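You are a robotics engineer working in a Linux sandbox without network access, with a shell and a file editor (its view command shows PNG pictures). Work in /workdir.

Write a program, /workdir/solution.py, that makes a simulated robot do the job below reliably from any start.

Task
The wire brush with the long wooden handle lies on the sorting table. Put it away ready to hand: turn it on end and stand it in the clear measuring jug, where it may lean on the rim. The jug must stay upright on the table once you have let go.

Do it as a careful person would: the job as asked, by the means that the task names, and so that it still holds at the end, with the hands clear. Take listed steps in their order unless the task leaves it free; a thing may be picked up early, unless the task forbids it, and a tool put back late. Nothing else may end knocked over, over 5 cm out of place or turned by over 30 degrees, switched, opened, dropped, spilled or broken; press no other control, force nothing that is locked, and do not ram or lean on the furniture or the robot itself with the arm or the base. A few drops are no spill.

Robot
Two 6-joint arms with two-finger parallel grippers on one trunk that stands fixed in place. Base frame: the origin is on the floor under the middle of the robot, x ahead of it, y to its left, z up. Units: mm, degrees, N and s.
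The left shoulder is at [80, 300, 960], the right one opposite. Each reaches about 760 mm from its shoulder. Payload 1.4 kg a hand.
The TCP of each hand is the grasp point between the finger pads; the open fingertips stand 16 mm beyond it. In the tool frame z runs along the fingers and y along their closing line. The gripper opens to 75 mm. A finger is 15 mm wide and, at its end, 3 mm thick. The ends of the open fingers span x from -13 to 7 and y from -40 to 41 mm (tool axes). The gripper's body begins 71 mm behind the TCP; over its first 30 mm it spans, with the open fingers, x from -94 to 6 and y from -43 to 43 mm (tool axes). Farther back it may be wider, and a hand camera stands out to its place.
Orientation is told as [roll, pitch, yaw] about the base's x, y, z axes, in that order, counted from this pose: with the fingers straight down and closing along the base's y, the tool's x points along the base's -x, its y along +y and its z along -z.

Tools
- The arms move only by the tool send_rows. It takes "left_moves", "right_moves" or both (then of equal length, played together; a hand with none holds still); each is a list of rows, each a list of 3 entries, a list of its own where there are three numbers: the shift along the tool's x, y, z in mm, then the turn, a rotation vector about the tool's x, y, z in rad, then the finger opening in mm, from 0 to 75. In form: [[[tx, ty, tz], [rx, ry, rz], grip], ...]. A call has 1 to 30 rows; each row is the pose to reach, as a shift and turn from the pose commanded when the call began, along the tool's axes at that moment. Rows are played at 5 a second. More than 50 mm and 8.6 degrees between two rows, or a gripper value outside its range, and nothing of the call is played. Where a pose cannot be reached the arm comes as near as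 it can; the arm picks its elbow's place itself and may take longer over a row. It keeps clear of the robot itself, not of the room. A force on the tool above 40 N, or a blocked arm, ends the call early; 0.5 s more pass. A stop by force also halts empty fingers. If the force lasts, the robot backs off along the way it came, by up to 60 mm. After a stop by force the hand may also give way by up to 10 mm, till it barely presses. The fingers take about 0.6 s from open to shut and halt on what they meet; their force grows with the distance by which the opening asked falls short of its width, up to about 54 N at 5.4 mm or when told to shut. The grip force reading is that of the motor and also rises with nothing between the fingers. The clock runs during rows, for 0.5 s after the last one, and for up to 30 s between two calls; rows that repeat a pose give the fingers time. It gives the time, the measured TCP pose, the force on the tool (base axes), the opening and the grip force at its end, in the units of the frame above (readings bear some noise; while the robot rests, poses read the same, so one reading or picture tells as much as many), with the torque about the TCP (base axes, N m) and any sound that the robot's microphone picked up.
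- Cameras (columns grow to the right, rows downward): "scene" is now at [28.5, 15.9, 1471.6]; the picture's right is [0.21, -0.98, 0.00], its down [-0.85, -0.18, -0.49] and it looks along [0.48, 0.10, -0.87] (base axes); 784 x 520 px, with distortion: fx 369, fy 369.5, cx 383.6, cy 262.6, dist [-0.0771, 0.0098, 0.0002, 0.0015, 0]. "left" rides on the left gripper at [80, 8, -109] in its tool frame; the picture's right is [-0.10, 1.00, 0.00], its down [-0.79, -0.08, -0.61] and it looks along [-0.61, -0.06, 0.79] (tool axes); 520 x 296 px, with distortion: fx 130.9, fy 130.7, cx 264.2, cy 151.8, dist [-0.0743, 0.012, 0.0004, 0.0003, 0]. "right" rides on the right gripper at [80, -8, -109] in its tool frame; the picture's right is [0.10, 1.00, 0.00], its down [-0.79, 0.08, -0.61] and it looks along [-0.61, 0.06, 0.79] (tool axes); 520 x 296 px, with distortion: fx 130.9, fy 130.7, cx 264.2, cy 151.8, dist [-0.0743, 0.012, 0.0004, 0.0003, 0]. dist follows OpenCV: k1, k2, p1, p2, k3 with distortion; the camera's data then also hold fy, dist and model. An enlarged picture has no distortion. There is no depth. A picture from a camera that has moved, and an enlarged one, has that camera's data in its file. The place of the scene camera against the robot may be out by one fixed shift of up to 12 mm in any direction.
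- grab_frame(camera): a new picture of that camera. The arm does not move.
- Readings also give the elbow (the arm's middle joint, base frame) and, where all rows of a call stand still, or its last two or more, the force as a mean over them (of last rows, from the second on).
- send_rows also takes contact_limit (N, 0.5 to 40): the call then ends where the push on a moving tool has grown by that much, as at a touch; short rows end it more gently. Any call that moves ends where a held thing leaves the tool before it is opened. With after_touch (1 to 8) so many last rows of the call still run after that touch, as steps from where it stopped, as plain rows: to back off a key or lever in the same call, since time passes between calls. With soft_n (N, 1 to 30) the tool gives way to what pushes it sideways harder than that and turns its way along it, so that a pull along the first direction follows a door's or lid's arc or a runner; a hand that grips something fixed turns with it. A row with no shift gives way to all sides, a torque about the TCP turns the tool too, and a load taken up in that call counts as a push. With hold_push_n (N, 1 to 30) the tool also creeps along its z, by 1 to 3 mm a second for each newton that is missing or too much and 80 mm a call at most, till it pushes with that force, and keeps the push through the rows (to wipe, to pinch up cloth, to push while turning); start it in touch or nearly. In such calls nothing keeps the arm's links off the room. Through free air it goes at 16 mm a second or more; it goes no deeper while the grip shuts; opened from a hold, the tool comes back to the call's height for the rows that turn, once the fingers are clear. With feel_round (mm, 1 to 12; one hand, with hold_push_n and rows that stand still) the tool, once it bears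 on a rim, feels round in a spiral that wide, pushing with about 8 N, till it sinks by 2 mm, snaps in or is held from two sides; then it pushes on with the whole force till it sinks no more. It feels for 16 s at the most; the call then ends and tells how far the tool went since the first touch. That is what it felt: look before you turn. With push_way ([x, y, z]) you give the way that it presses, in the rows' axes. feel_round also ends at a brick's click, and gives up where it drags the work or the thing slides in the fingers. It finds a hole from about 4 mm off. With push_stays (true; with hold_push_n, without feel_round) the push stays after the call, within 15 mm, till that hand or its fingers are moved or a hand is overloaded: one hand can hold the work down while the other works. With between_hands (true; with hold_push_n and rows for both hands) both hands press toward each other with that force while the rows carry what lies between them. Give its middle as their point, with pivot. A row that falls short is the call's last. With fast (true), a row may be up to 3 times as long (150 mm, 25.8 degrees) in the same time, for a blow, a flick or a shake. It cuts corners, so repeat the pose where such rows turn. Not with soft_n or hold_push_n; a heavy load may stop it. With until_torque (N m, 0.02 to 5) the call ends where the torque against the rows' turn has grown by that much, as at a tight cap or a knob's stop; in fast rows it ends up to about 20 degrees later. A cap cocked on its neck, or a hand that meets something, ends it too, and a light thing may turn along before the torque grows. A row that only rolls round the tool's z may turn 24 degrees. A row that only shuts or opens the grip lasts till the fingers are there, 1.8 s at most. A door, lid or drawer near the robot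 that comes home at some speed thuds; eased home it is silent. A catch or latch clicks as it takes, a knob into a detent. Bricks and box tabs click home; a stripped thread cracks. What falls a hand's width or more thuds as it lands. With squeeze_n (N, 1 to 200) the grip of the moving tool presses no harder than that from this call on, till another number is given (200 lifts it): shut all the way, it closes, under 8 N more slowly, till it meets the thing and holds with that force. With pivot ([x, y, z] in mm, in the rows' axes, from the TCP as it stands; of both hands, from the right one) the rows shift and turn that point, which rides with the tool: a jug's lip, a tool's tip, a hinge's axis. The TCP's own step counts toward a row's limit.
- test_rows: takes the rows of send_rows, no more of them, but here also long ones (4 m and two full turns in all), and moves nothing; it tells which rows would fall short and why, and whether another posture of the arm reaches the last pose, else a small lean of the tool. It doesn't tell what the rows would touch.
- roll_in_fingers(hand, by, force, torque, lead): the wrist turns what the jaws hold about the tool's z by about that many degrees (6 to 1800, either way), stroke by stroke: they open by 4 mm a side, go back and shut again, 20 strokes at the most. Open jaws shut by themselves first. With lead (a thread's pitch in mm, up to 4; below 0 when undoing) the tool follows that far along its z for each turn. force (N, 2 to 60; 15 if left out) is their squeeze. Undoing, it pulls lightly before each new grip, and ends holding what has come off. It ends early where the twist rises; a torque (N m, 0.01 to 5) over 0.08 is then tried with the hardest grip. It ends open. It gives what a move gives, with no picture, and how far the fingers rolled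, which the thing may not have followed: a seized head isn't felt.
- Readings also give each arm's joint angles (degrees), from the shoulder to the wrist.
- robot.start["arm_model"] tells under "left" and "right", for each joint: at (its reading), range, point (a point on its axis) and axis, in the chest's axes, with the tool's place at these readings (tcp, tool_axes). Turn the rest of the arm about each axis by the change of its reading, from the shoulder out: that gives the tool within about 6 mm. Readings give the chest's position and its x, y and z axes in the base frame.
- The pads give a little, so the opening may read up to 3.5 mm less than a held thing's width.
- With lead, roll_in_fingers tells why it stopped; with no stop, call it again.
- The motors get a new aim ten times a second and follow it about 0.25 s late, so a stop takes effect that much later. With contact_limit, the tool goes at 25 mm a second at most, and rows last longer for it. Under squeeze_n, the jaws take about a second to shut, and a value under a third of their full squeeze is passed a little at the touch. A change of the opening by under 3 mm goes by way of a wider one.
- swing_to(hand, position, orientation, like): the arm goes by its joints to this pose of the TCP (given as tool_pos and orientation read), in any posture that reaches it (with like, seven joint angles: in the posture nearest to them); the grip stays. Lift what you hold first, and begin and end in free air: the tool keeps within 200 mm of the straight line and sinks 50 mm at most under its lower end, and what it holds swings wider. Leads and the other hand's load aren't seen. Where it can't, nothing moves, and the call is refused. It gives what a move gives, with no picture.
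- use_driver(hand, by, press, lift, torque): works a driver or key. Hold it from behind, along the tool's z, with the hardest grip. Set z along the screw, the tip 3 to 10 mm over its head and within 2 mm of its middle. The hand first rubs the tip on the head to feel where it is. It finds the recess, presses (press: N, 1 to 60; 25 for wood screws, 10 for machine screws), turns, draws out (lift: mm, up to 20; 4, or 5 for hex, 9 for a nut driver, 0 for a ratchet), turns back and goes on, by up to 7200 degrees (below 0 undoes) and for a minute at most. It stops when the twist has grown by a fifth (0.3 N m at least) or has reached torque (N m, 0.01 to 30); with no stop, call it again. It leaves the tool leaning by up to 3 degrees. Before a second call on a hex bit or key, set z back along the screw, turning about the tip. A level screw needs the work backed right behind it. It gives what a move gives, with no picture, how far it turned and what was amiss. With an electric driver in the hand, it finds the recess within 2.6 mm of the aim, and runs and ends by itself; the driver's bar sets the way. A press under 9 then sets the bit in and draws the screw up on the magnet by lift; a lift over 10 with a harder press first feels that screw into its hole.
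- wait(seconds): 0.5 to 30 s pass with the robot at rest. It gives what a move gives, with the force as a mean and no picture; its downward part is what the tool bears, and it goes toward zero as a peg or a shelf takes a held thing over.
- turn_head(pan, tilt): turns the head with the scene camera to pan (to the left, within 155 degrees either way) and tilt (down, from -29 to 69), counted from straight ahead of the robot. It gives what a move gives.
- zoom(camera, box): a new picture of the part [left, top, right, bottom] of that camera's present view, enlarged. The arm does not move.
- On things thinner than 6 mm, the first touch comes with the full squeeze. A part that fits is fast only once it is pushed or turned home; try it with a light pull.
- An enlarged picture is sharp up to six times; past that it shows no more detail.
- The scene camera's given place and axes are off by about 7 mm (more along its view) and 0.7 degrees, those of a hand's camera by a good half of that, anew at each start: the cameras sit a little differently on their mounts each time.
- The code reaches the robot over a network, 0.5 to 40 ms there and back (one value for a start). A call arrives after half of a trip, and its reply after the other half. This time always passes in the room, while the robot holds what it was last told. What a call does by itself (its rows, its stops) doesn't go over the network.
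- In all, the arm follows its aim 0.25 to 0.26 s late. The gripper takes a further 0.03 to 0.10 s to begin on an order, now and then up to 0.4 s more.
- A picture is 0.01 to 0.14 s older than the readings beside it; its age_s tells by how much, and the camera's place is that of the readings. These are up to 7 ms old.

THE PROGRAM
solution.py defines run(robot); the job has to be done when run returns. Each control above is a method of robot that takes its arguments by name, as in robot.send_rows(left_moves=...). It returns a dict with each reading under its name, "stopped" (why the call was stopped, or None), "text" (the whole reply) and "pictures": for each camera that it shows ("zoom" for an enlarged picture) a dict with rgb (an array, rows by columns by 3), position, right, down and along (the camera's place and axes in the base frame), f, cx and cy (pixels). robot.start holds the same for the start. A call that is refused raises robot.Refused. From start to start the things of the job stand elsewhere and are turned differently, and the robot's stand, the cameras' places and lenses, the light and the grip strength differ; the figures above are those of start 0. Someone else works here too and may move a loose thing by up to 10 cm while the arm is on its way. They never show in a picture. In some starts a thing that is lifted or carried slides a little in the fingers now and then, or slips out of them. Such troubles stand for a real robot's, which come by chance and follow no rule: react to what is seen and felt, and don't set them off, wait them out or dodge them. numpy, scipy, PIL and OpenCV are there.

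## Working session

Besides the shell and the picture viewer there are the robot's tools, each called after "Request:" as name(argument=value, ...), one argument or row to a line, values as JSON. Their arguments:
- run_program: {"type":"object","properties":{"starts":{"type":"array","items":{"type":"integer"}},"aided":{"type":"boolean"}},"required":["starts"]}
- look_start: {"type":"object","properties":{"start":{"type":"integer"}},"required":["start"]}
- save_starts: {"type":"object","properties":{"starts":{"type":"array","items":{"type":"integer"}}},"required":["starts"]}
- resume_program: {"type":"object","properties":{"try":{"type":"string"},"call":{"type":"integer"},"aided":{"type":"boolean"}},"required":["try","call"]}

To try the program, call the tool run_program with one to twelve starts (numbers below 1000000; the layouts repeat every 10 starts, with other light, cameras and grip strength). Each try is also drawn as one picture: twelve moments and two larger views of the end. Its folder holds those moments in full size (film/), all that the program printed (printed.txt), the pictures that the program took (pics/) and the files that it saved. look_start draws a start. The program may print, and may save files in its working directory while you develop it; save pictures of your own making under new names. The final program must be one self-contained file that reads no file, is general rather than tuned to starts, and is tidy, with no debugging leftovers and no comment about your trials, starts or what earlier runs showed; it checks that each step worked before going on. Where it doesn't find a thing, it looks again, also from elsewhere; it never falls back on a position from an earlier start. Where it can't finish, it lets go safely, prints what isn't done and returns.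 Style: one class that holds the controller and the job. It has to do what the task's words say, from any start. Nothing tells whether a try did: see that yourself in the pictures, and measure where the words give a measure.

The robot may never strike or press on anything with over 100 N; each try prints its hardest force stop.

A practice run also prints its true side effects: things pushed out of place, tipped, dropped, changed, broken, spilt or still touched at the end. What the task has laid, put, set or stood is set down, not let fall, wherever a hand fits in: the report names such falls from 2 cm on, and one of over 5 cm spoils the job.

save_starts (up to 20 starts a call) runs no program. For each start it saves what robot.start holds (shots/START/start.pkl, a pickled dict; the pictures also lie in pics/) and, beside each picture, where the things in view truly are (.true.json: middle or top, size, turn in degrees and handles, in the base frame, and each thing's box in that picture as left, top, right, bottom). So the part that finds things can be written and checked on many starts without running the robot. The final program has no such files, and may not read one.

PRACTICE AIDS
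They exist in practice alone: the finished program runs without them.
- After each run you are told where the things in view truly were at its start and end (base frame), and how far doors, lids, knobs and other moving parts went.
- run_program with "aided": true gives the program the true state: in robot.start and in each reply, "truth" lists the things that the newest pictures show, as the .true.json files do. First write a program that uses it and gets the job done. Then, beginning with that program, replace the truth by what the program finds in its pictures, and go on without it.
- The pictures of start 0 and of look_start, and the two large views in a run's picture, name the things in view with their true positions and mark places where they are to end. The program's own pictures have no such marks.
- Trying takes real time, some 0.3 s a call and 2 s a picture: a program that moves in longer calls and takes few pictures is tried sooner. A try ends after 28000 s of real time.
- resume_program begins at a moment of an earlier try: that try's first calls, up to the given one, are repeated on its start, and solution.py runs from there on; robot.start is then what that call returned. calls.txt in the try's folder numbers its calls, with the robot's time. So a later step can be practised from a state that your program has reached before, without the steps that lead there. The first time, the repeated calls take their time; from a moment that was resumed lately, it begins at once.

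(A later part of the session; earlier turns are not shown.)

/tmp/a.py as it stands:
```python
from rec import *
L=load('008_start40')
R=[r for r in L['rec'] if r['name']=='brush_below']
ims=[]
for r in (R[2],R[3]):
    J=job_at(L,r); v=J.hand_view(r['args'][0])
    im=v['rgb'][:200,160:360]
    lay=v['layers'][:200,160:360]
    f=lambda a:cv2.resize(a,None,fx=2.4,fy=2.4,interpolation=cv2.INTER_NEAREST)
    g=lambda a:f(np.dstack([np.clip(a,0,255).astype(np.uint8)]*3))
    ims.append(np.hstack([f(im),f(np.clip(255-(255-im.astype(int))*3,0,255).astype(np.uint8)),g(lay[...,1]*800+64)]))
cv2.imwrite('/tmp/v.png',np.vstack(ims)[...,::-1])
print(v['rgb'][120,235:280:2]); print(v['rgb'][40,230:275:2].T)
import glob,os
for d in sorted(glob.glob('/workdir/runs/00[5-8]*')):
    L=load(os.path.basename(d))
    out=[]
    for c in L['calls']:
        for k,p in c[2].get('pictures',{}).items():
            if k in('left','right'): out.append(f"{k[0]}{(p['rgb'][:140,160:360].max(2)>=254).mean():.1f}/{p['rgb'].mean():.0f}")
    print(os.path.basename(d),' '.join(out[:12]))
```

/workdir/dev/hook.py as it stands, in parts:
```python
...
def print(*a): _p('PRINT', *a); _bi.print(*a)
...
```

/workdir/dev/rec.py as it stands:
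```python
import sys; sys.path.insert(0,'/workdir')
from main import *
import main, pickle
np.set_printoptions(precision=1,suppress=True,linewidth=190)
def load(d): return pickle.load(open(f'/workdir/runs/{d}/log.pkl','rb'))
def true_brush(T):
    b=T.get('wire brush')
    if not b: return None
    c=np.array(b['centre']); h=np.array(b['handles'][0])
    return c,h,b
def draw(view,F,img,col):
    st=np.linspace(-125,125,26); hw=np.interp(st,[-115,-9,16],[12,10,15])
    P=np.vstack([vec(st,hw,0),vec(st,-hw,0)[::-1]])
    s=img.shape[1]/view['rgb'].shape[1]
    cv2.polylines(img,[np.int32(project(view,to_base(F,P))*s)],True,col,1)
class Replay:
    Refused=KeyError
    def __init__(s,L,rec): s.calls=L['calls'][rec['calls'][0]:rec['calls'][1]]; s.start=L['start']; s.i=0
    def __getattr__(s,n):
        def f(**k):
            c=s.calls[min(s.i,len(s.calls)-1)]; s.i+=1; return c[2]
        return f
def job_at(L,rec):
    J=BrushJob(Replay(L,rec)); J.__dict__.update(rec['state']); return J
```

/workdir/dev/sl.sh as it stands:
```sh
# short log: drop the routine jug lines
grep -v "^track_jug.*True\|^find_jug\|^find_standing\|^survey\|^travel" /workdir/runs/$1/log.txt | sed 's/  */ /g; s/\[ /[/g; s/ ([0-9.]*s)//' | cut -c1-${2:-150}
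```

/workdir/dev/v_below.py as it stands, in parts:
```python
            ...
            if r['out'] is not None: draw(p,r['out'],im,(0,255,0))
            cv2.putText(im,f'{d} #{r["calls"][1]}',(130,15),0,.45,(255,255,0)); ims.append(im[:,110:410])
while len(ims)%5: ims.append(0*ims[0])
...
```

View /tmp/v.png

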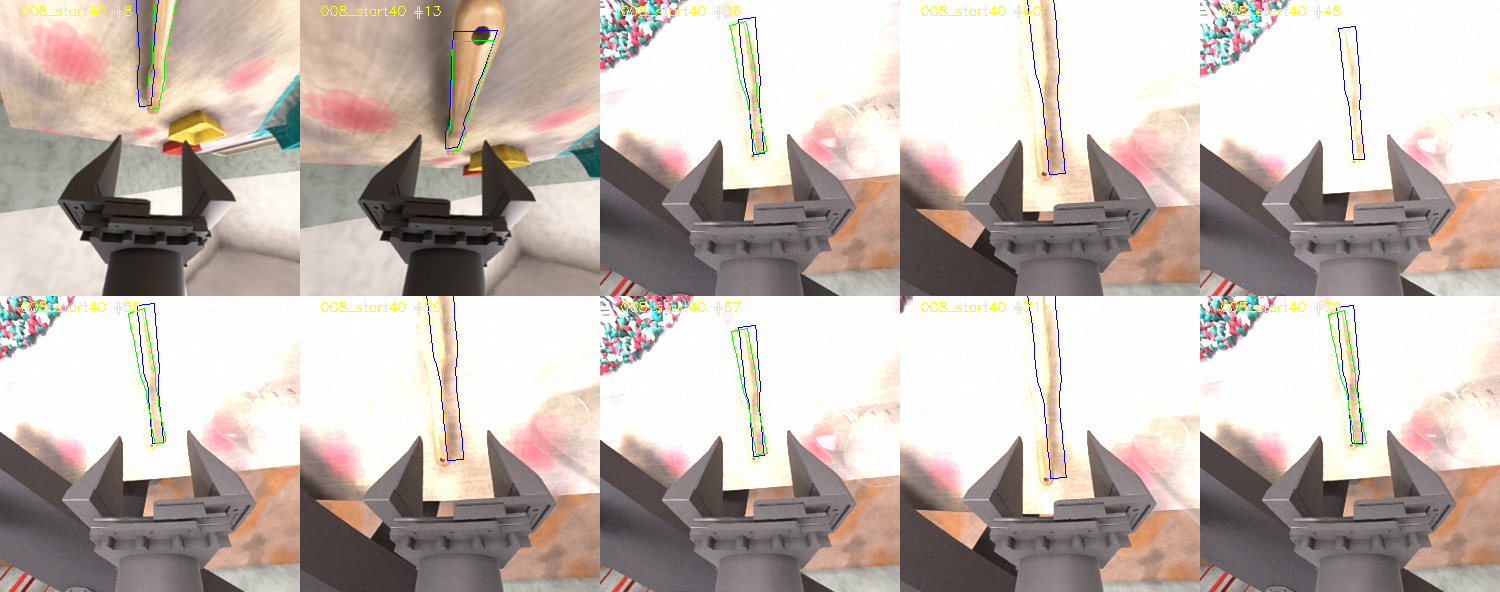

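```bash
cd /workdir/dev && cp /tmp/a.py t.py && python -W ignore t.py
```

```text
[[255 255 242]
 [254 253 231]
 [253 252 228]
 [255 252 224]
 [248 242 201]
 [255 255 236]
 [255 255 254]
 [255 255 251]
 [252 254 223]
 [255 253 202]
 [251 218 163]
 [228 184 148]
 [217 184 157]
 [217 187 162]
 [223 191 163]
 [245 212 185]
 [255 232 204]
 [255 245 216]
 [255 254 226]
 [254 254 231]
 [255 255 243]
 [255 255 252]
 [254 255 253]]
[[251 255 255 255 255 255 254 251 255 255 255 255 245 218 206 220 237 255 254 255 254 253 255]
 [249 253 255 255 255 255 252 246 255 255 255 248 205 183 175 190 206 227 242 255 255 253 255]
 [225 225 245 234 217 220 211 202 219 233 223 195 153 148 152 168 179 201 213 232 245 249 255]]
005_start20 r0.0/129 r0.0/115 r0.0/127 r0.0/119 r0.0/117 r0.0/124 r0.0/121 r0.0/122 r0.0/117 r0.0/130 r0.0/116
005_start21 r0.0/137 r0.0/125 r0.0/134 r0.1/147
005_start23 r0.0/104 r0.0/118
005_start24 r0.0/144 r0.0/143 r0.0/127 r0.0/142 l0.0/105 l0.0/118
006_start20 r0.0/128 r0.0/130
006_start22 r0.0/118 r0.0/122 r0.0/138 r0.0/134 r0.0/126 r0.0/148 l0.0/116 l0.0/124
006_start25 r0.0/139 r0.0/129
006_start26 r0.0/115 r0.0/113 r0.0/113 r0.0/121 r0.0/98 r0.0/100 r0.0/94 r0.0/104
006_start27 l0.0/132 l0.0/138
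006_start28 r0.0/148 r0.0/143 r0.0/139 r0.0/146
006_start29 l0.0/130 l0.0/142
006_start30 r0.0/135 r0.0/143 l0.0/130 l0.0/123 l0.0/122 l0.0/134 l0.0/107 l0.0/101 l0.0/106 l0.0/92
007_start20 r0.0/128 r0.0/119 l0.0/133 l0.0/136
007_start22 r0.0/118 r0.0/114 r0.0/121 r0.0/119
007_start27 l0.0/132 l0.0/148 l0.1/157 l0.0/124 l0.0/145
007_start29 l0.0/129 l0.0/147 l0.0/116 l0.0/129
007_start34 r0.0/144 r0.0/122 l0.0/94 l0.0/103 l0.0/100 l0.0/89
007_start35 r0.0/165 r0.0/146
007_start37 l0.0/124 l0.0/122 l0.0/120 l0.0/106 l0.0/109
007_start39 l0.0/131 l0.0/156 l0.0/162 l0.0/139 l0.0/136 l0.0/148 l0.0/146 l0.0/151 l0.0/159 l0.0/148 l0.0/143 l0.0/161
008_start40 r0.1/168 r0.0/160 r0.0/160 l0.8/182 l0.8/189 l0.8/195 l0.8/186 l0.8/186 l0.8/188 l0.8/197 l0.8/180 l0.8/187
008_start41 r0.0/150 r0.0/125 r0.0/128 r0.0/112
008_start42 r0.0/148 r0.0/141 r0.0/140 r0.0/149 r0.0/129 r0.0/131
008_start43 r0.0/113 r0.0/107 r0.0/125 r0.0/113 r0.0/117
008_start44 r0.1/175 r0.0/163 r0.0/164 l0.0/130 l0.0/121 l0.0/117 l0.0/160 l0.0/158
008_start46 r0.0/127 r0.0/112 r0.0/118 r0.0/123 r0.0/129 r0.0/111 r0.0/104 r0.0/110 r0.0/124
008_start47 l0.0/148 l0.0/148 l0.0/152 l0.0/139 l0.2/128 l0.0/124 l0.1/140 l0.1/142 l0.0/150
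008_start49 l0.0/147 l0.0/146 l0.0/140 l0.0/146 l0.0/134 l0.1/120 l0.2/138 l0.0/128 l0.0/138
```

View /tmp/v.png

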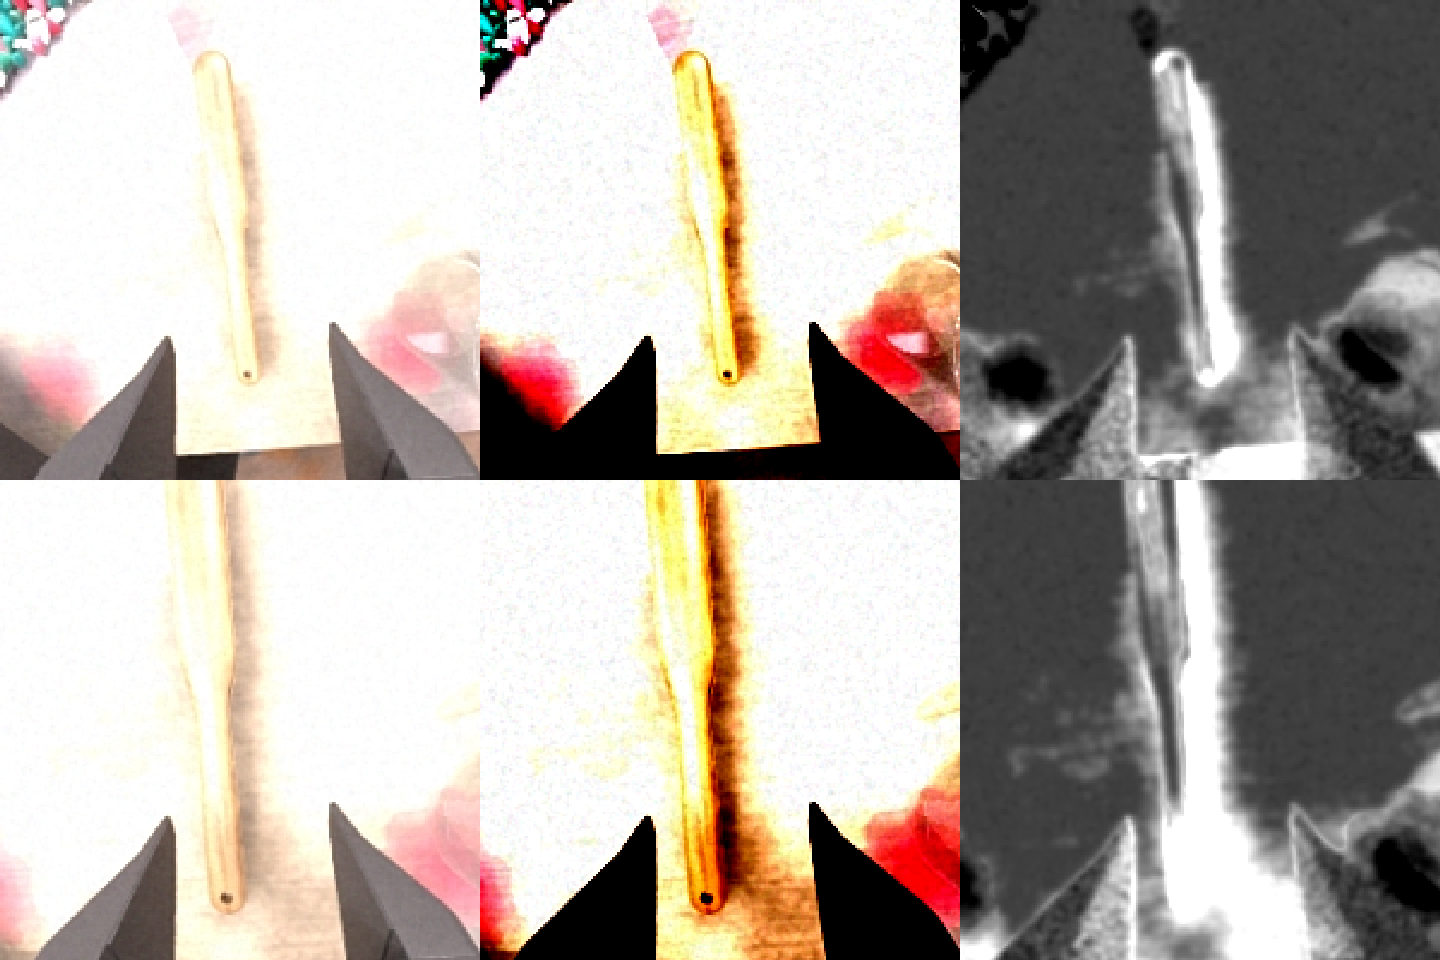

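```bash
cd /workdir/dev && cat > t.py <<'E'
from rec import *
ims=[]
for d in ('008_start40','008_start44','008_start49'):
    L=load(d); row=[]
    P=[L['start']['pictures']['left']]+[c[2]['pictures']['left'] for c in L['calls'] if 'left' in c[2].get('pictures',{})]
    idx=[0,1,2,len(P)-2,len(P)-1] if d!='008_start49' else [0,1,6,7,9]
    ims.append(np.hstack([cv2.resize(P[i]['rgb'],None,fx=.6,fy=.6,interpolation=cv2.INTER_AREA) for i in idx]))
cv2.imwrite('/tmp/v.png',np.vstack(ims)[...,::-1])
import glob
for s in range(20):
    S=pickle.load(open(f'/workdir/shots/{s}/start.pkl','rb'))
    print(s,[(k,int(p['rgb'].mean()),round((p['rgb'].max(2)>=254).mean(),2)) for k,p in S['pictures'].items()])
E
python -W ignore t.py | sed 's/np.float64//g'
```

```text
0 [('scene', 110, (0.0)), ('right', 119, (0.0)), ('left', 117, (0.0))]
1 [('scene', 148, (0.06)), ('right', 124, (0.0)), ('left', 141, (0.0))]
2 [('scene', 129, (0.01)), ('right', 122, (0.0)), ('left', 129, (0.0))]
3 [('scene', 128, (0.01)), ('right', 112, (0.0)), ('left', 131, (0.0))]
4 [('scene', 125, (0.01)), ('right', 130, (0.03)), ('left', 125, (0.0))]
5 [('scene', 114, (0.0)), ('right', 131, (0.03)), ('left', 123, (0.0))]
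6 [('scene', 127, (0.02)), ('right', 114, (0.0)), ('left', 113, (0.0))]
7 [('scene', 117, (0.01)), ('right', 104, (0.0)), ('left', 113, (0.0))]
8 [('scene', 122, (0.01)), ('right', 116, (0.0)), ('left', 131, (0.06))]
9 [('scene', 132, (0.03)), ('right', 137, (0.07)), ('left', 125, (0.0))]
10 [('scene', 123, (0.0)), ('right', 112, (0.0)), ('left', 122, (0.01))]
11 [('scene', 105, (0.0)), ('right', 126, (0.02)), ('left', 131, (0.01))]
12 [('scene', 125, (0.0)), ('right', 127, (0.0)), ('left', 136, (0.0))]
13 [('scene', 120, (0.0)), ('right', 122, (0.0)), ('left', 137, (0.03))]
14 [('scene', 118, (0.01)), ('right', 105, (0.0)), ('left', 128, (0.02))]
15 [('scene', 123, (0.0)), ('right', 133, (0.01)), ('left', 132, (0.0))]
16 [('scene', 123, (0.01)), ('right', 137, (0.06)), ('left', 112, (0.0))]
17 [('scene', 108, (0.0)), ('right', 117, (0.03)), ('left', 133, (0.02))]
18 [('scene', 142, (0.07)), ('right', 151, (0.06)), ('left', 126, (0.0))]
19 [('scene', 121, (0.0)), ('right', 115, (0.0)), ('left', 145, (0.06))]
```

View /tmp/v.png

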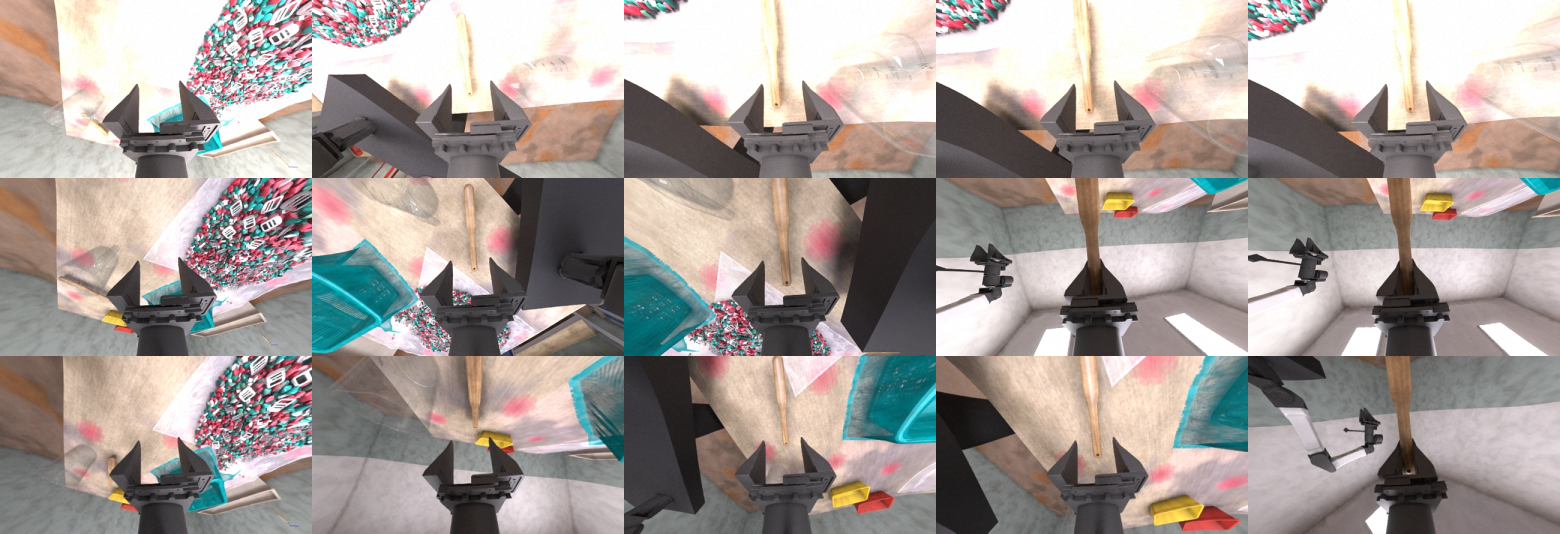

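Request:
save_starts(
  starts=[100,101,102,103,104,105,106,107,108,109,110,111,112,113,114,115,116,117,118,119],
)

```text
shots/100: start.pkl, pics/000_scene.true.json, pics/000_right.true.json, pics/000_left.true.json
shots/101: start.pkl, pics/000_scene.true.json, pics/000_right.true.json, pics/000_left.true.json
shots/102: start.pkl, pics/000_scene.true.json, pics/000_right.true.json, pics/000_left.true.json
shots/103: start.pkl, pics/000_scene.true.json, pics/000_right.true.json, pics/000_left.true.json
shots/104: start.pkl, pics/000_scene.true.json, pics/000_right.true.json, pics/000_left.true.json
shots/105: start.pkl, pics/000_scene.true.json, pics/000_right.true.json, pics/000_left.true.json
shots/106: start.pkl, pics/000_scene.true.json, pics/000_right.true.json, pics/000_left.true.json
shots/107: start.pkl, pics/000_scene.true.json, pics/000_right.true.json, pics/000_left.true.json
shots/108: start.pkl, pics/000_scene.true.json, pics/000_right.true.json, pics/000_left.true.json
shots/109: start.pkl, pics/000_scene.true.json, pics/000_right.true.json, pics/000_left.true.json
shots/110: start.pkl, pics/000_scene.true.json, pics/000_right.true.json, pics/000_left.true.json
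shots/111: start.pkl, pics/000_scene.true.json, pics/000_right.true.json, pics/000_left.true.json
shots/112: start.pkl, pics/000_scene.true.json, pics/000_right.true.json, pics/000_left.true.json
shots/113: start.pkl, pics/000_scene.true.json, pics/000_right.true.json, pics/000_left.true.json
shots/114: start.pkl, pics/000_scene.true.json, pics/000_right.true.json, pics/000_left.true.json
shots/115: start.pkl, pics/000_scene.true.json, pics/000_right.true.json, pics/000_left.true.json
shots/116: start.pkl, pics/000_scene.true.json, pics/000_right.true.json, pics/000_left.true.json
shots/117: start.pkl, pics/000_scene.true.json, pics/000_right.true.json, pics/000_left.true.json
shots/118: start.pkl, pics/000_scene.true.json, pics/000_right.true.json, pics/000_left.true.json
shots/119: start.pkl, pics/000_scene.true.json, pics/000_right.true.json, pics/000_left.true.json
```

Request:
save_starts(
  starts=[120,121,122,123,124,125,126,127,128,129,130,131,132,133,134,135,136,137,138,139],
)

```text
shots/120: start.pkl, pics/000_scene.true.json, pics/000_right.true.json, pics/000_left.true.json
shots/121: start.pkl, pics/000_scene.true.json, pics/000_right.true.json, pics/000_left.true.json
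shots/122: start.pkl, pics/000_scene.true.json, pics/000_right.true.json, pics/000_left.true.json
shots/123: start.pkl, pics/000_scene.true.json, pics/000_right.true.json, pics/000_left.true.json
shots/124: start.pkl, pics/000_scene.true.json, pics/000_right.true.json, pics/000_left.true.json
shots/125: start.pkl, pics/000_scene.true.json, pics/000_right.true.json, pics/000_left.true.json
shots/126: start.pkl, pics/000_scene.true.json, pics/000_right.true.json, pics/000_left.true.json
shots/127: start.pkl, pics/000_scene.true.json, pics/000_right.true.json, pics/000_left.true.json
shots/128: start.pkl, pics/000_scene.true.json, pics/000_right.true.json, pics/000_left.true.json
shots/129: start.pkl, pics/000_scene.true.json, pics/000_right.true.json, pics/000_left.true.json
shots/130: start.pkl, pics/000_scene.true.json, pics/000_right.true.json, pics/000_left.true.json
shots/131: start.pkl, pics/000_scene.true.json, pics/000_right.true.json, pics/000_left.true.json
shots/132: start.pkl, pics/000_scene.true.json, pics/000_right.true.json, pics/000_left.true.json
shots/133: start.pkl, pics/000_scene.true.json, pics/000_right.true.json, pics/000_left.true.json
shots/134: start.pkl, pics/000_scene.true.json, pics/000_right.true.json, pics/000_left.true.json
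shots/135: start.pkl, pics/000_scene.true.json, pics/000_right.true.json, pics/000_left.true.json
shots/136: start.pkl, pics/000_scene.true.json, pics/000_right.true.json, pics/000_left.true.json
shots/137: start.pkl, pics/000_scene.true.json, pics/000_right.true.json, pics/000_left.true.json
shots/138: start.pkl, pics/000_scene.true.json, pics/000_right.true.json, pics/000_left.true.json
shots/139: start.pkl, pics/000_scene.true.json, pics/000_right.true.json, pics/000_left.true.json
```

Request:
save_starts(
  starts=[140,141,142,143,144,145,146,147,148,149,150,151,152,153,154,155,156,157,158,159],
)

```text
shots/140: start.pkl, pics/000_scene.true.json, pics/000_right.true.json, pics/000_left.true.json
shots/141: start.pkl, pics/000_scene.true.json, pics/000_right.true.json, pics/000_left.true.json
shots/142: start.pkl, pics/000_scene.true.json, pics/000_right.true.json, pics/000_left.true.json
shots/143: start.pkl, pics/000_scene.true.json, pics/000_right.true.json, pics/000_left.true.json
shots/144: start.pkl, pics/000_scene.true.json, pics/000_right.true.json, pics/000_left.true.json
shots/145: start.pkl, pics/000_scene.true.json, pics/000_right.true.json, pics/000_left.true.json
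shots/146: start.pkl, pics/000_scene.true.json, pics/000_right.true.json, pics/000_left.true.json
shots/147: start.pkl, pics/000_scene.true.json, pics/000_right.true.json, pics/000_left.true.json
shots/148: start.pkl, pics/000_scene.true.json, pics/000_right.true.json, pics/000_left.true.json
shots/149: start.pkl, pics/000_scene.true.json, pics/000_right.true.json, pics/000_left.true.json
shots/150: start.pkl, pics/000_scene.true.json, pics/000_right.true.json, pics/000_left.true.json
shots/151: start.pkl, pics/000_scene.true.json, pics/000_right.true.json, pics/000_left.true.json
shots/152: start.pkl, pics/000_scene.true.json, pics/000_right.true.json, pics/000_left.true.json
shots/153: start.pkl, pics/000_scene.true.json, pics/000_right.true.json, pics/000_left.true.json
shots/154: start.pkl, pics/000_scene.true.json, pics/000_right.true.json, pics/000_left.true.json
shots/155: start.pkl, pics/000_scene.true.json, pics/000_right.true.json, pics/000_left.true.json
shots/156: start.pkl, pics/000_scene.true.json, pics/000_right.true.json, pics/000_left.true.json
shots/157: start.pkl, pics/000_scene.true.json, pics/000_right.true.json, pics/000_left.true.json
shots/158: start.pkl, pics/000_scene.true.json, pics/000_right.true.json, pics/000_left.true.json
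shots/159: start.pkl, pics/000_scene.true.json, pics/000_right.true.json, pics/000_left.true.json
```

Request:
save_starts(
  starts=[160,161,162,163,164,165,166,167,168,169,170,171,172,173,174,175,176,177,178,179],
)

```text
shots/160: start.pkl, pics/000_scene.true.json, pics/000_right.true.json, pics/000_left.true.json
shots/161: start.pkl, pics/000_scene.true.json, pics/000_right.true.json, pics/000_left.true.json
shots/162: start.pkl, pics/000_scene.true.json, pics/000_right.true.json, pics/000_left.true.json
shots/163: start.pkl, pics/000_scene.true.json, pics/000_right.true.json, pics/000_left.true.json
shots/164: start.pkl, pics/000_scene.true.json, pics/000_right.true.json, pics/000_left.true.json
shots/165: start.pkl, pics/000_scene.true.json, pics/000_right.true.json, pics/000_left.true.json
shots/166: start.pkl, pics/000_scene.true.json, pics/000_right.true.json, pics/000_left.true.json
shots/167: start.pkl, pics/000_scene.true.json, pics/000_right.true.json, pics/000_left.true.json
shots/168: start.pkl, pics/000_scene.true.json, pics/000_right.true.json, pics/000_left.true.json
shots/169: start.pkl, pics/000_scene.true.json, pics/000_right.true.json, pics/000_left.true.json
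shots/170: start.pkl, pics/000_scene.true.json, pics/000_right.true.json, pics/000_left.true.json
shots/171: start.pkl, pics/000_scene.true.json, pics/000_right.true.json, pics/000_left.true.json
shots/172: start.pkl, pics/000_scene.true.json, pics/000_right.true.json, pics/000_left.true.json
shots/173: start.pkl, pics/000_scene.true.json, pics/000_right.true.json, pics/000_left.true.json
shots/174: start.pkl, pics/000_scene.true.json, pics/000_right.true.json, pics/000_left.true.json
shots/175: start.pkl, pics/000_scene.true.json, pics/000_right.true.json, pics/000_left.true.json
shots/176: start.pkl, pics/000_scene.true.json, pics/000_right.true.json, pics/000_left.true.json
shots/177: start.pkl, pics/000_scene.true.json, pics/000_right.true.json, pics/000_left.true.json
shots/178: start.pkl, pics/000_scene.true.json, pics/000_right.true.json, pics/000_left.true.json
shots/179: start.pkl, pics/000_scene.true.json, pics/000_right.true.json, pics/000_left.true.json
```

```bash
cd /workdir/dev && cat > expo.py <<'E'
from rec import *
import os
rows=[]
for s in sorted(int(x) for x in os.listdir('/workdir/shots')):
    S=pickle.load(open(f'/workdir/shots/{s}/start.pkl','rb'))
    for k,p in S['pictures'].items(): rows.append((k,s,int(p['rgb'].mean()),round(float((p['rgb'].max(2)>=253).mean()),2),round(float((p['rgb'].min(2)>=250).mean()),2)))
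for k in ('scene','left','right'):
    r=sorted([x[1:] for x in rows if x[0]==k],key=lambda x:-x[2]); print(k,'bright',r[:9]); print('  dark',sorted(r,key=lambda x:x[1])[:5])
for k,p in load('008_start40')['start']['pictures'].items(): print(k,int(p['rgb'].mean()),(p['rgb'].max(2)>=253).mean().round(2),(p['rgb'].min(2)>=250).mean().round(2))
r=sorted([x[1:] for x in rows if x[0]=='scene'],key=lambda x:-x[2]); r=r[:4]+sorted(r,key=lambda x:x[1])[:2]
ims=[cv2.resize(cv2.imread(f'/workdir/shots/{x[0]}/pics/000_scene.png'),None,fx=.65,fy=.65,interpolation=cv2.INTER_AREA) for x in r]
cv2.imwrite('/tmp/v.png',np.vstack([np.hstack(ims[:3]),np.hstack(ims[3:])]))
E
python -W ignore expo.py
```

```text
scene bright [(109, 164, 0.23, 0.11), (166, 143, 0.12, 0.03), (178, 133, 0.11, 0.02), (154, 135, 0.1, 0.01), (106, 123, 0.09, 0.0), (108, 125, 0.09, 0.01), (18, 142, 0.08, 0.02), (165, 145, 0.08, 0.03), (130, 145, 0.07, 0.03)]
  dark [(102, 92, 0.0, 0.0), (148, 95, 0.0, 0.0), (105, 98, 0.0, 0.0), (103, 100, 0.0, 0.0), (158, 101, 0.0, 0.0)]
left bright [(165, 169, 0.2, 0.07), (109, 162, 0.19, 0.06), (135, 165, 0.18, 0.07), (166, 145, 0.16, 0.03), (108, 143, 0.14, 0.03), (111, 162, 0.12, 0.03), (130, 161, 0.11, 0.04), (122, 161, 0.1, 0.03), (157, 141, 0.08, 0.01)]
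  dark [(138, 96, 0.0, 0.0), (158, 105, 0.0, 0.0), (164, 105, 0.0, 0.0), (176, 105, 0.0, 0.0), (177, 105, 0.0, 0.0)]
right bright [(173, 155, 0.15, 0.04), (109, 147, 0.14, 0.01), (159, 154, 0.13, 0.02), (156, 157, 0.12, 0.05), (127, 146, 0.11, 0.04), (128, 150, 0.11, 0.02), (118, 145, 0.1, 0.0), (9, 137, 0.08, 0.01), (110, 128, 0.08, 0.01)]
  dark [(103, 94, 0.0, 0.0), (139, 99, 0.0, 0.0), (150, 99, 0.0, 0.0), (175, 99, 0.0, 0.0), (7, 104, 0.0, 0.0)]
scene 152 0.06 0.03
right 126 0.0 0.0
left 197 0.37 0.22
```

View /tmp/v.png

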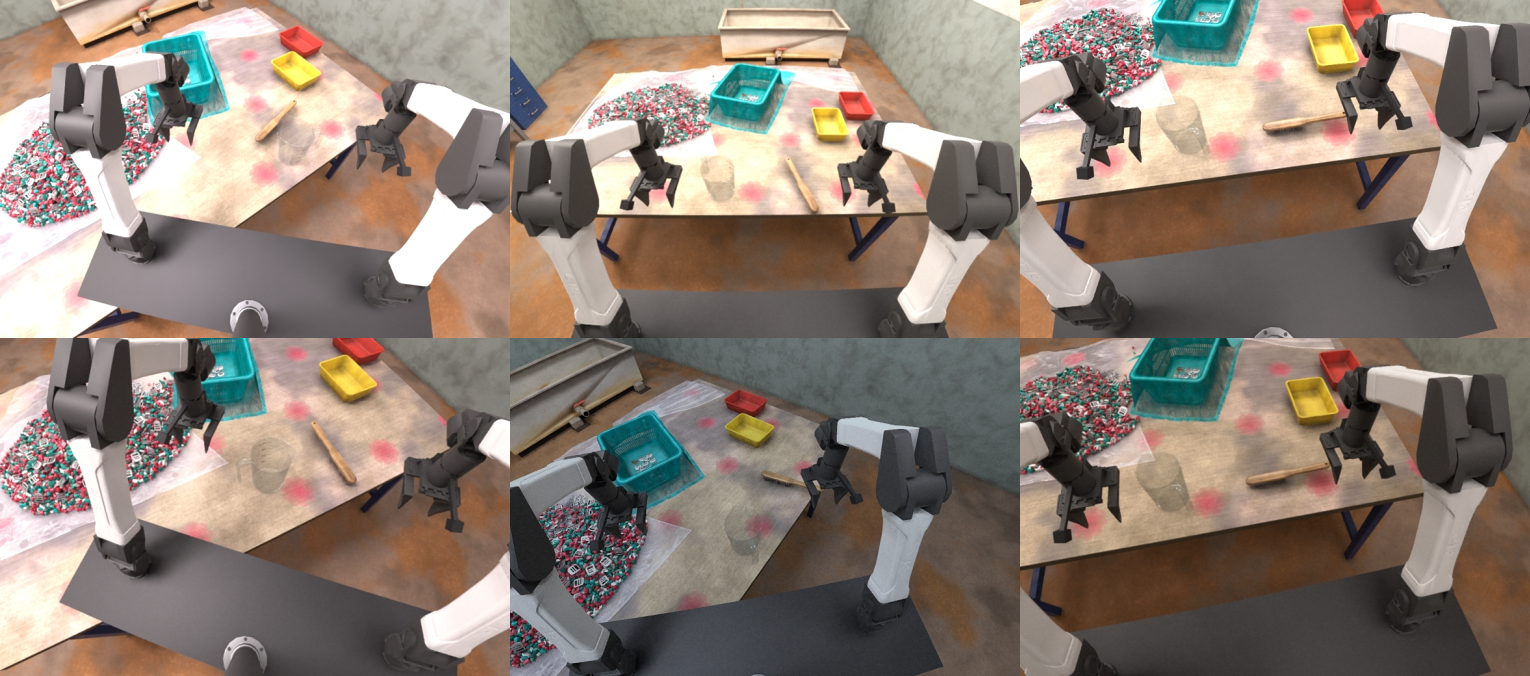

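```bash
cd /workdir; for s in 41 42 43 44 46 47 49; do echo == $s; sh dev/sl.sh 008_start$s 170 | sed -n '/^stand_in_jug/,$p' | grep -v "g7[12]\.[0-9] $" | sed 's/ nominal.*//' ; done
```

```text
== 41
stand_in_jug
 #18 t33.3 r n28 [435 -36 1122] F[6 0 1] g19.1 BRUSH [438 -42 1056] y-178 t90 z922 
brush_in_fingers #19 [-63.4 4.3 -10.5] turn [-1. 2.6 0. ] was [-67.8 3.6 -10.3] err c [-8.1 8.5 2.8] h [-13.1 7.1 3.5] (0.71, 0.69, 0.34)
brush_in_hand #20 err c [-0.5 7.4 1.5] h [-6.6 7.7 2.5] [(1.02, 0.9, 0.73)]
 #21 t37.2 r n13 [434 -35 953] F[0 -1 1] g19.1 BRUSH [438 -42 888] y179 t90 z755 
 #23 t38.8 r n3 [433 -36 943] F[0 0 0] g19.1 BRUSH [436 -42 879] y180 t90 z745 
 #24 t40.0 r n3 [433 -36 933] F[0 0 0] g19.1 BRUSH [437 -42 868] y180 t90 z735 
 #25 t41.1 r n3 [434 -36 922] F[1 0 0] g19.1 BRUSH [437 -42 858] y180 t90 z724 
 #26 t42.2 r n3 [434 -35 921] F[-1 -2 4] g19.1 BRUSH [438 -41 857] y170 t91 z723 
 #27 t43.3 r n3 [435 -33 920] F[-1 -1 7] g19.1 BRUSH [440 -37 857] y142 t93 z723 
 #28 t44.5 r n3 [434 -34 922] F[-1 0 0] g19.1 BRUSH [439 -38 857] y145 t92 z723 
 #29 t46.2 r n4 [434 -35 920] F[0 0 0] g71.5 BRUSH [456 -33 855] y177 t90 z722 
 #30 t48.5 r n9 [436 -71 949] F[0 1 -1] g71.5 BRUSH [456 -58 855] y129 t99 z720 
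 #31 t50.8 r n9 [437 -71 1059] F[0 0 -2] g71.5 BRUSH [456 -65 854] y121 t102 z720 
PRINT Done: the brush stands in the upright jug.
== 42
stand_in_jug
 #22 t34.6 r n17 [570 -23 894] F[0 0 -2] g20.5 BRUSH [540 20 837] y125 t57 z747 
 #23 t38.6 r n17 [372 -43 1131] F[1 2 1] g20.5 BRUSH [379 -50 1039] y-106 t85 z905 
brush_in_fingers #24 [-73.9 -1.7 4.9] turn [1.5 8.9 -0. ] was [-74.4 -2. 2.3] err c [13.2 25.3 21.9] h [3.9 12.2 18.5] (0.85, 0.96, 0.61)
 #25 zoom BRUSH [379 -51 1039] y-106 t85 z905
brush_in_hand #25 err c [-3.8 -2.8 4.3] h [-5.7 -2.9 4. ] [(0.91, 0.94, 0.68)]
 #26 t40.6 r n3 [377 -32 1132] F[0 0 1] g20.5 BRUSH [384 -35 1040] y-153 t87 z906 
brush_in_fingers #27 [-85.5 -0.9 5. ] turn [1.7 2.3 -0.1] was [-73.9 -1.7 4.9] err c [15.6 30.7 12.8] h [3.8 15.2 7.3] (0.84, 0.95, 0.61)
 #28 zoom BRUSH [384 -35 1039] y-153 t87 z906
brush_in_hand #28 err c [8. 13.4 -4.7] h [3.1 13.7 -5.6] [(0.9, 0.9, 0.73)]
 #29 t44.5 r n12 [374 -31 984] F[0 0 1] g20.5 BRUSH [383 -36 892] y-154 t88 z758 
 #31 t46.1 r n3 [374 -31 974] F[0 0 1] g20.5 BRUSH [382 -36 882] y-154 t88 z748 
 #32 t47.2 r n3 [375 -31 964] F[0 0 1] g20.5 BRUSH [383 -36 871] y-154 t88 z738 
 #33 t48.4 r n3 [374 -31 954] F[-1 -1 0] g20.5 BRUSH [382 -36 862] y-154 t88 z728 
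 #34 t49.6 r n3 [377 -29 949] F[0 0 2] g20.5 BRUSH [386 -33 857] y-160 t89 z723 
 #35 t50.7 r n3 [380 -27 948] F[-1 0 4] g20.5 BRUSH [392 -28 857] y86 t91 z724 
 #36 t51.9 r n3 [379 -27 949] F[0 0 -1] g20.5 BRUSH [392 -29 857] y94 t90 z724 
 #37 t53.6 r n4 [377 -28 946] F[0 1 -1] g72.2 BRUSH [397 -21 856] y-129 t87 z722 
PRINT Done: the brush stands in the upright jug.
== 43
stand_in_jug
 #18 t35.5 r n29 [348 99 1127] F[4 2 0] g21.3 BRUSH [330 119 1069] y36 t92 z935 
brush_in_fingers #19 [-80.6 0. -2.2] turn [-1.1 1.8 0.1] was [-75.5 -0.8 -3.5] err c [14.5 -8. -21.6] h [20.8 -5.3 -20.7] (0.76, 0.99, 0.23)
 #20 zoom BRUSH [330 118 1069] y36 t92 z935
brush_in_hand #20 err c [15.5 27.2 -22.3] h [21.3 26.4 -22.9] [(0.94, 0.81, 0.95)]
 #21 t37.8 r n5 [348 67 1131] F[2 1 0] g21.3 BRUSH [330 84 1073] y-31 t89 z939 
brush_in_fingers #22 [-79. 0.3 0.3] turn [-0.7 0. 0. ] was [-80.6 0. -2.2] err c [14.4 -7.5 -21.5] h [20.4 -5.7 -21. ] (0.77, 0.97, 0.27)
brush_in_hand #23 err c [19.5 -6.5 -26. ] h [26.1 -6.8 -25.8] [(0.96, 0.84, 0.75)]
 #24 t41.8 r n13 [349 64 970] F[1 0 1] g21.3 BRUSH [331 78 913] y-38 t88 z779 
 #26 t43.4 r n3 [348 64 959] F[0 0 0] g21.3 BRUSH [330 78 902] y-42 t88 z768 
 #27 t44.5 r n3 [348 65 950] F[0 0 1] g21.3 BRUSH [331 78 893] y-38 t88 z759 
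 #28 t45.6 r n3 [348 64 940] F[-1 0 0] g21.3 BRUSH [330 77 883] y-37 t88 z749 
 #29 t46.7 r n3 [348 64 931] F[0 0 0] g21.3 BRUSH [330 77 873] y-39 t88 z739 
 #30 t47.8 r n3 [348 64 920] F[1 1 1] g21.3 BRUSH [330 77 863] y-39 t88 z729 
 #31 t48.9 r n3 [349 65 914] F[0 0 1] g21.3 BRUSH [332 78 857] y-29 t89 z723 
 #32 t50.0 r n3 [351 68 913] F[-1 0 4] g21.3 BRUSH [335 82 857] y2 t90 z723 
 #33 t51.1 r n3 [351 67 913] F[0 0 -1] g21.3 
 #34 t52.9 r n4 [351 67 913] F[0 0 0] g72.5 BRUSH [320 79 855] y9 t90 z722 
 #35 t55.2 r n9 [348 29 939] F[2 3 -3] g72.5 BRUSH [318 76 855] y16 t90 z722 
PRINT Done: the brush stands in the upright jug.
== 44
stand_in_jug
 #43 t77.1 l n25 [445 95 1125] F[-3 2 -4] g19.8 BRUSH [445 96 1051] y155 t86 z917 
brush_in_fingers #44 [-75.6 0.2 -0.8] turn [0.9 -1.5 -0. ] was [-76.3 0.2 -2.2] err c [5.9 -5.2 -2. ] h [5.4 -6.1 -2.3] (0.79, 0.95, 0.41)
brush_in_hand #45 err c [12.4 -0.1 -10.2] h [5.8 -1.3 -11.1] [(0.86, 0.87, 0.68)]
 #46 t79.0 l n3 [449 88 1132] F[-1 1 -1] g19.8 BRUSH [445 86 1059] y176 t85 z925 
brush_in_fingers #47 [-74.9 0.2 0.7] turn [0.3 0.3 0. ] was [-75.6 0.2 -0.8] err c [7. -5.6 -1.7] h [6.4 -6. -2. ] (0.8, 0.96, 0.41)
brush_in_hand #48 err c [14.8 -5. -12.3] h [8.2 -5.4 -12.9] [(0.87, 0.88, 0.7)]
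 #49 t83.0 l n13 [448 88 973] F[0 0 2] g19.8 BRUSH [444 86 900] y-179 t85 z766 
 #51 t84.5 l n3 [448 88 964] F[0 0 2] g19.8 BRUSH [443 86 891] y-179 t85 z756 
 #52 t85.6 l n3 [447 88 954] F[0 0 0] g19.8 BRUSH [443 86 881] y-179 t85 z747 
 #53 t86.7 l n3 [447 88 944] F[0 0 0] g19.8 BRUSH [443 86 871] y-179 t85 z736 
 #54 t87.9 l n3 [447 88 933] F[-2 0 1] g19.8 BRUSH [443 86 860] y-179 t85 z726 
 #55 t89.0 l n3 [449 87 930] F[0 0 2] g19.8 BRUSH [447 85 857] y-174 t86 z722 
 #56 t90.1 l n3 [453 86 929] F[0 0 2] g19.8 BRUSH [453 82 856] y-162 t88 z722 
 #57 t91.2 l n3 [453 86 930] F[1 -1 -1] g19.8 BRUSH [452 82 856] y-164 t88 z722 
 #58 t93.0 l n4 [452 86 928] F[2 0 -2] g72.4 BRUSH [457 97 855] y-131 t90 z722 
 #59 t95.3 l n9 [424 111 962] F[3 -2 0] g72.4 BRUSH [455 99 856] y-121 t90 z722 
 #60 t97.6 l n9 [423 111 1069] F[0 0 -2] g72.4 BRUSH [463 123 852] y-114 t90 z722 
PRINT Done: the brush stands in the upright jug.
== 46
stand_in_jug
 #54 t92.5 r n29 [555 140 1091] F[7 4 0] g19.6 BRUSH [549 138 1035] y-170 t89 z902 
brush_in_fingers #55 [-45. -0.2 1.2] turn [-2.8 0.1 0. ] was [-45. -1.5 -2.6] err c [7.2 16.1 10.8] h [6.9 16.6 11.1] (0.73, 0.95, 0.34)
brush_in_hand #56 err c [6.4 13.8 4.1] h [8.2 13.2 4.1] [(1.0, 0.91, 0.8)]
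 #57 t96.3 r n12 [551 140 947] F[0 0 2] g19.6 BRUSH [546 137 893] y-174 t89 z759 
 #58 zoom BRUSH [546 137 893] y-175 t89 z759
 #59 t97.9 r n3 [551 140 936] F[0 0 0] g19.6 BRUSH [545 136 882] y-174 t89 z748 
 #60 t99.1 r n3 [551 139 926] F[-4 -3 0] g19.6 BRUSH [545 136 872] y-175 t89 z739 
 #61 t100.2 r n3 [551 140 912] F[-3 -2 1] g19.6 BRUSH [545 136 858] y-174 t89 z725 
 #62 t101.3 r n3 [552 139 910] F[-8 -6 2] g19.6 BRUSH [546 137 857] y169 t90 z724 
 #63 t102.5 r n3 [553 141 910] F[-5 -3 4] g19.6 BRUSH [549 139 857] y98 t91 z724 
 #64 t103.6 r n3 [552 141 910] F[-1 0 0] g19.6 
 #65 t105.3 r n4 [552 141 909] F[0 0 0] g71.6 BRUSH [550 149 856] y-101 t87 z722 
PRINT Done: the brush stands in the upright jug.
== 47
stand_in_jug
 #50 t78.6 l n25 [531 -88 1121] F[-8 3 -7] g21.4 BRUSH [530 -89 1021] y166 t87 z886 
brush_in_fingers #51 [-82.4 -0.1 1.4] turn [1.2 1.3 -0. ] was [-79.7 0. -2.9] err c [1.6 -13.9 17.6] h [-3.3 -11.3 17.7] (0.76, 0.96, 0.34)
brush_in_hand #52 err c [5.3 -16.5 14. ] h [1.4 -14. 14.1] [(0.96, 0.87, 0.82)]
 #53 t82.2 l n12 [526 -87 985] F[-5 2 1] g21.4 BRUSH [526 -88 886] y168 t88 z752 
 #55 t83.7 l n3 [527 -88 975] F[0 0 0] g21.4 BRUSH [527 -88 876] y167 t88 z742 
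 #56 t84.8 l n3 [527 -89 965] F[0 0 1] g21.4 BRUSH [527 -88 866] y168 t88 z732 
 #57 t85.9 l n3 [527 -88 955] F[-3 2 1] g21.4 BRUSH [526 -88 857] y167 t88 z722 
 #58 t87.1 l n3 [528 -90 955] F[3 -1 3] g21.4 BRUSH [530 -90 856] y174 t89 z723 
 #59 t88.2 l n3 [529 -91 955] F[0 1 3] g21.4 BRUSH [533 -93 857] y-171 t90 z723 
 #60 t89.3 l n3 [529 -92 957] F[3 -1 -2] g21.4 
 #61 t91.0 l n4 [528 -90 954] F[-1 0 -1] g72.2 BRUSH [546 -91 856] y-170 t89 z722 
 #62 t93.2 l n8 [522 -51 973] F[5 -2 -1] g72.2 BRUSH [549 -85 855] y-158 t90 z722 
PRINT Done: the brush stands in the upright jug.
== 49
stand_in_jug
 #58 t104.9 l n24 [500 -66 1123] F[-9 5 -5] g20.4 BRUSH [504 -72 1040] y122 t88 z906 
 #59 grab_frame BRUSH [504 -72 1039] y122 t88 z906
brush_in_fingers #59 [-71.2 -0.6 3.7] turn [0.5 1.1 -0. ] was [-68.4 0. 0.3] err c [-4.1 -11.9 12.9] h [-4. -9.4 11.9] (0.78, 0.95, 0.39)
 #60 zoom BRUSH [504 -72 1039] y123 t88 z906
brush_in_hand #60 err c [-5.5 -10.5 4. ] h [-3.3 -10.3 3.3] [(0.95, 0.85, 0.82)]
 #61 t108.6 l n12 [495 -66 966] F[0 0 1] g20.4 BRUSH [500 -70 882] y126 t88 z749 
 #63 t110.2 l n3 [495 -66 956] F[0 1 1] g20.4 BRUSH [499 -70 873] y126 t88 z739 
 #64 t111.3 l n3 [495 -66 946] F[-2 2 1] g20.4 BRUSH [499 -69 863] y127 t87 z729 
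 #65 t112.4 l n3 [495 -67 939] F[0 0 2] g20.4 BRUSH [500 -70 856] y121 t88 z723 
 #66 t113.5 l n3 [496 -69 939] F[1 -1 3] g20.4 BRUSH [504 -74 857] y68 t89 z723 
 #67 t114.7 l n3 [497 -68 940] F[1 0 -1] g20.4 BRUSH [504 -74 857] y65 t89 z723 
 #68 t116.4 l n4 [497 -69 939] F[2 -1 0] g72.2 BRUSH [506 -79 856] y97 t87 z722 
PRINT Done: the brush stands in the upright jug.
```

```bash
cd /workdir/dev && sh sl.sh 008_start43 170 | sed -n '3,16p'; cat > v_fing.py <<'E'
from rec import *
ims=[]
for d in sys.argv[1:]:
    L=load(d)
    R=[r for r in L['rec'] if r['name']=='brush_in_fingers']
    for r in R[-3:]:
        h=r['state']['hand']; p=L['calls'][r['calls'][0]][2]['pictures'][h]; J=job_at(L,r)
        im=p['rgb'].copy()
        if r['out'] is not None: draw(p,r['out'],im,(0,255,0))
        cv2.putText(im,f'{d} #{r["calls"][1]}',(130,290),0,.45,(255,255,0)); ims.append(im[:,140:390])
while len(ims)%6: ims.append(0*ims[0])
cv2.imwrite('/tmp/v.png',np.vstack([np.hstack(ims[i:i+6]) for i in range(0,len(ims),6)])[...,::-1])
E
python -W ignore v_fing.py 008_start43 008_start41 008_start42 008_start46 008_start47 008_start49
```

```text
find_lying_brush #6 [465.3 -154.9] -41 err c [-5.7 16.1 0. ] h [-5.8 16.3 0. ] (33.0, 0.0) [0.94, 0.6, 0.56, 0.55]
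choose_grasp #6 right at [-70. 0. -6.] z [1.7 0. -9.8] x [9.8 -0. 1.7] serves True q [38.7 42.9 105.2 30.1 -9.8 -100.2] room [43.7 24.6]
pick
 #7 t18.1 r n30 [412 -108 895] F[-1 -2 0] g72.0 
brush_below #8 err c [-5.3 -20.2 -5.2] h [-5.4 -20. -5.7] [(0.75, 0.81, 0.82)]
 #9 t19.7 r n4 [413 -129 896] F[5 5 0] g72.0 
 #11 t22.2 r n8 [412 -130 803] F[-1 0 3] g72.0 
brush_below #12 err c [0.1 -12.3 -7.1] h [0. -11.8 -8.3] [(0.75, 0.87, 0.73)]
 #14 t24.2 r n6 [419 -137 747] F[0 0 2] g72.0 
 #15 t25.9 r n4 [419 -136 747] F[0 0 2] g21.3 BRUSH [469 -174 740] y-41 t1 z720 
 #16 t27.8 r n7 [412 -140 803] F[0 0 -3] g21.3 BRUSH [461 -178 794] y-41 t1 z772 
brush_in_fingers #17 [-75.5 -0.8 -3.5] turn [-1.9 0.1 0. ] was [-70. -0. -6.] err c [7.9 -11.9 -1.3] h [9.5 -10.4 -0.9] (0.73, 0.89, 0.36)
stand_in_jug
 #18 t35.5 r n29 [348 99 1127] F[4 2 0] g21.3 BRUSH [330 119 1069] y36 t92 z935 
```

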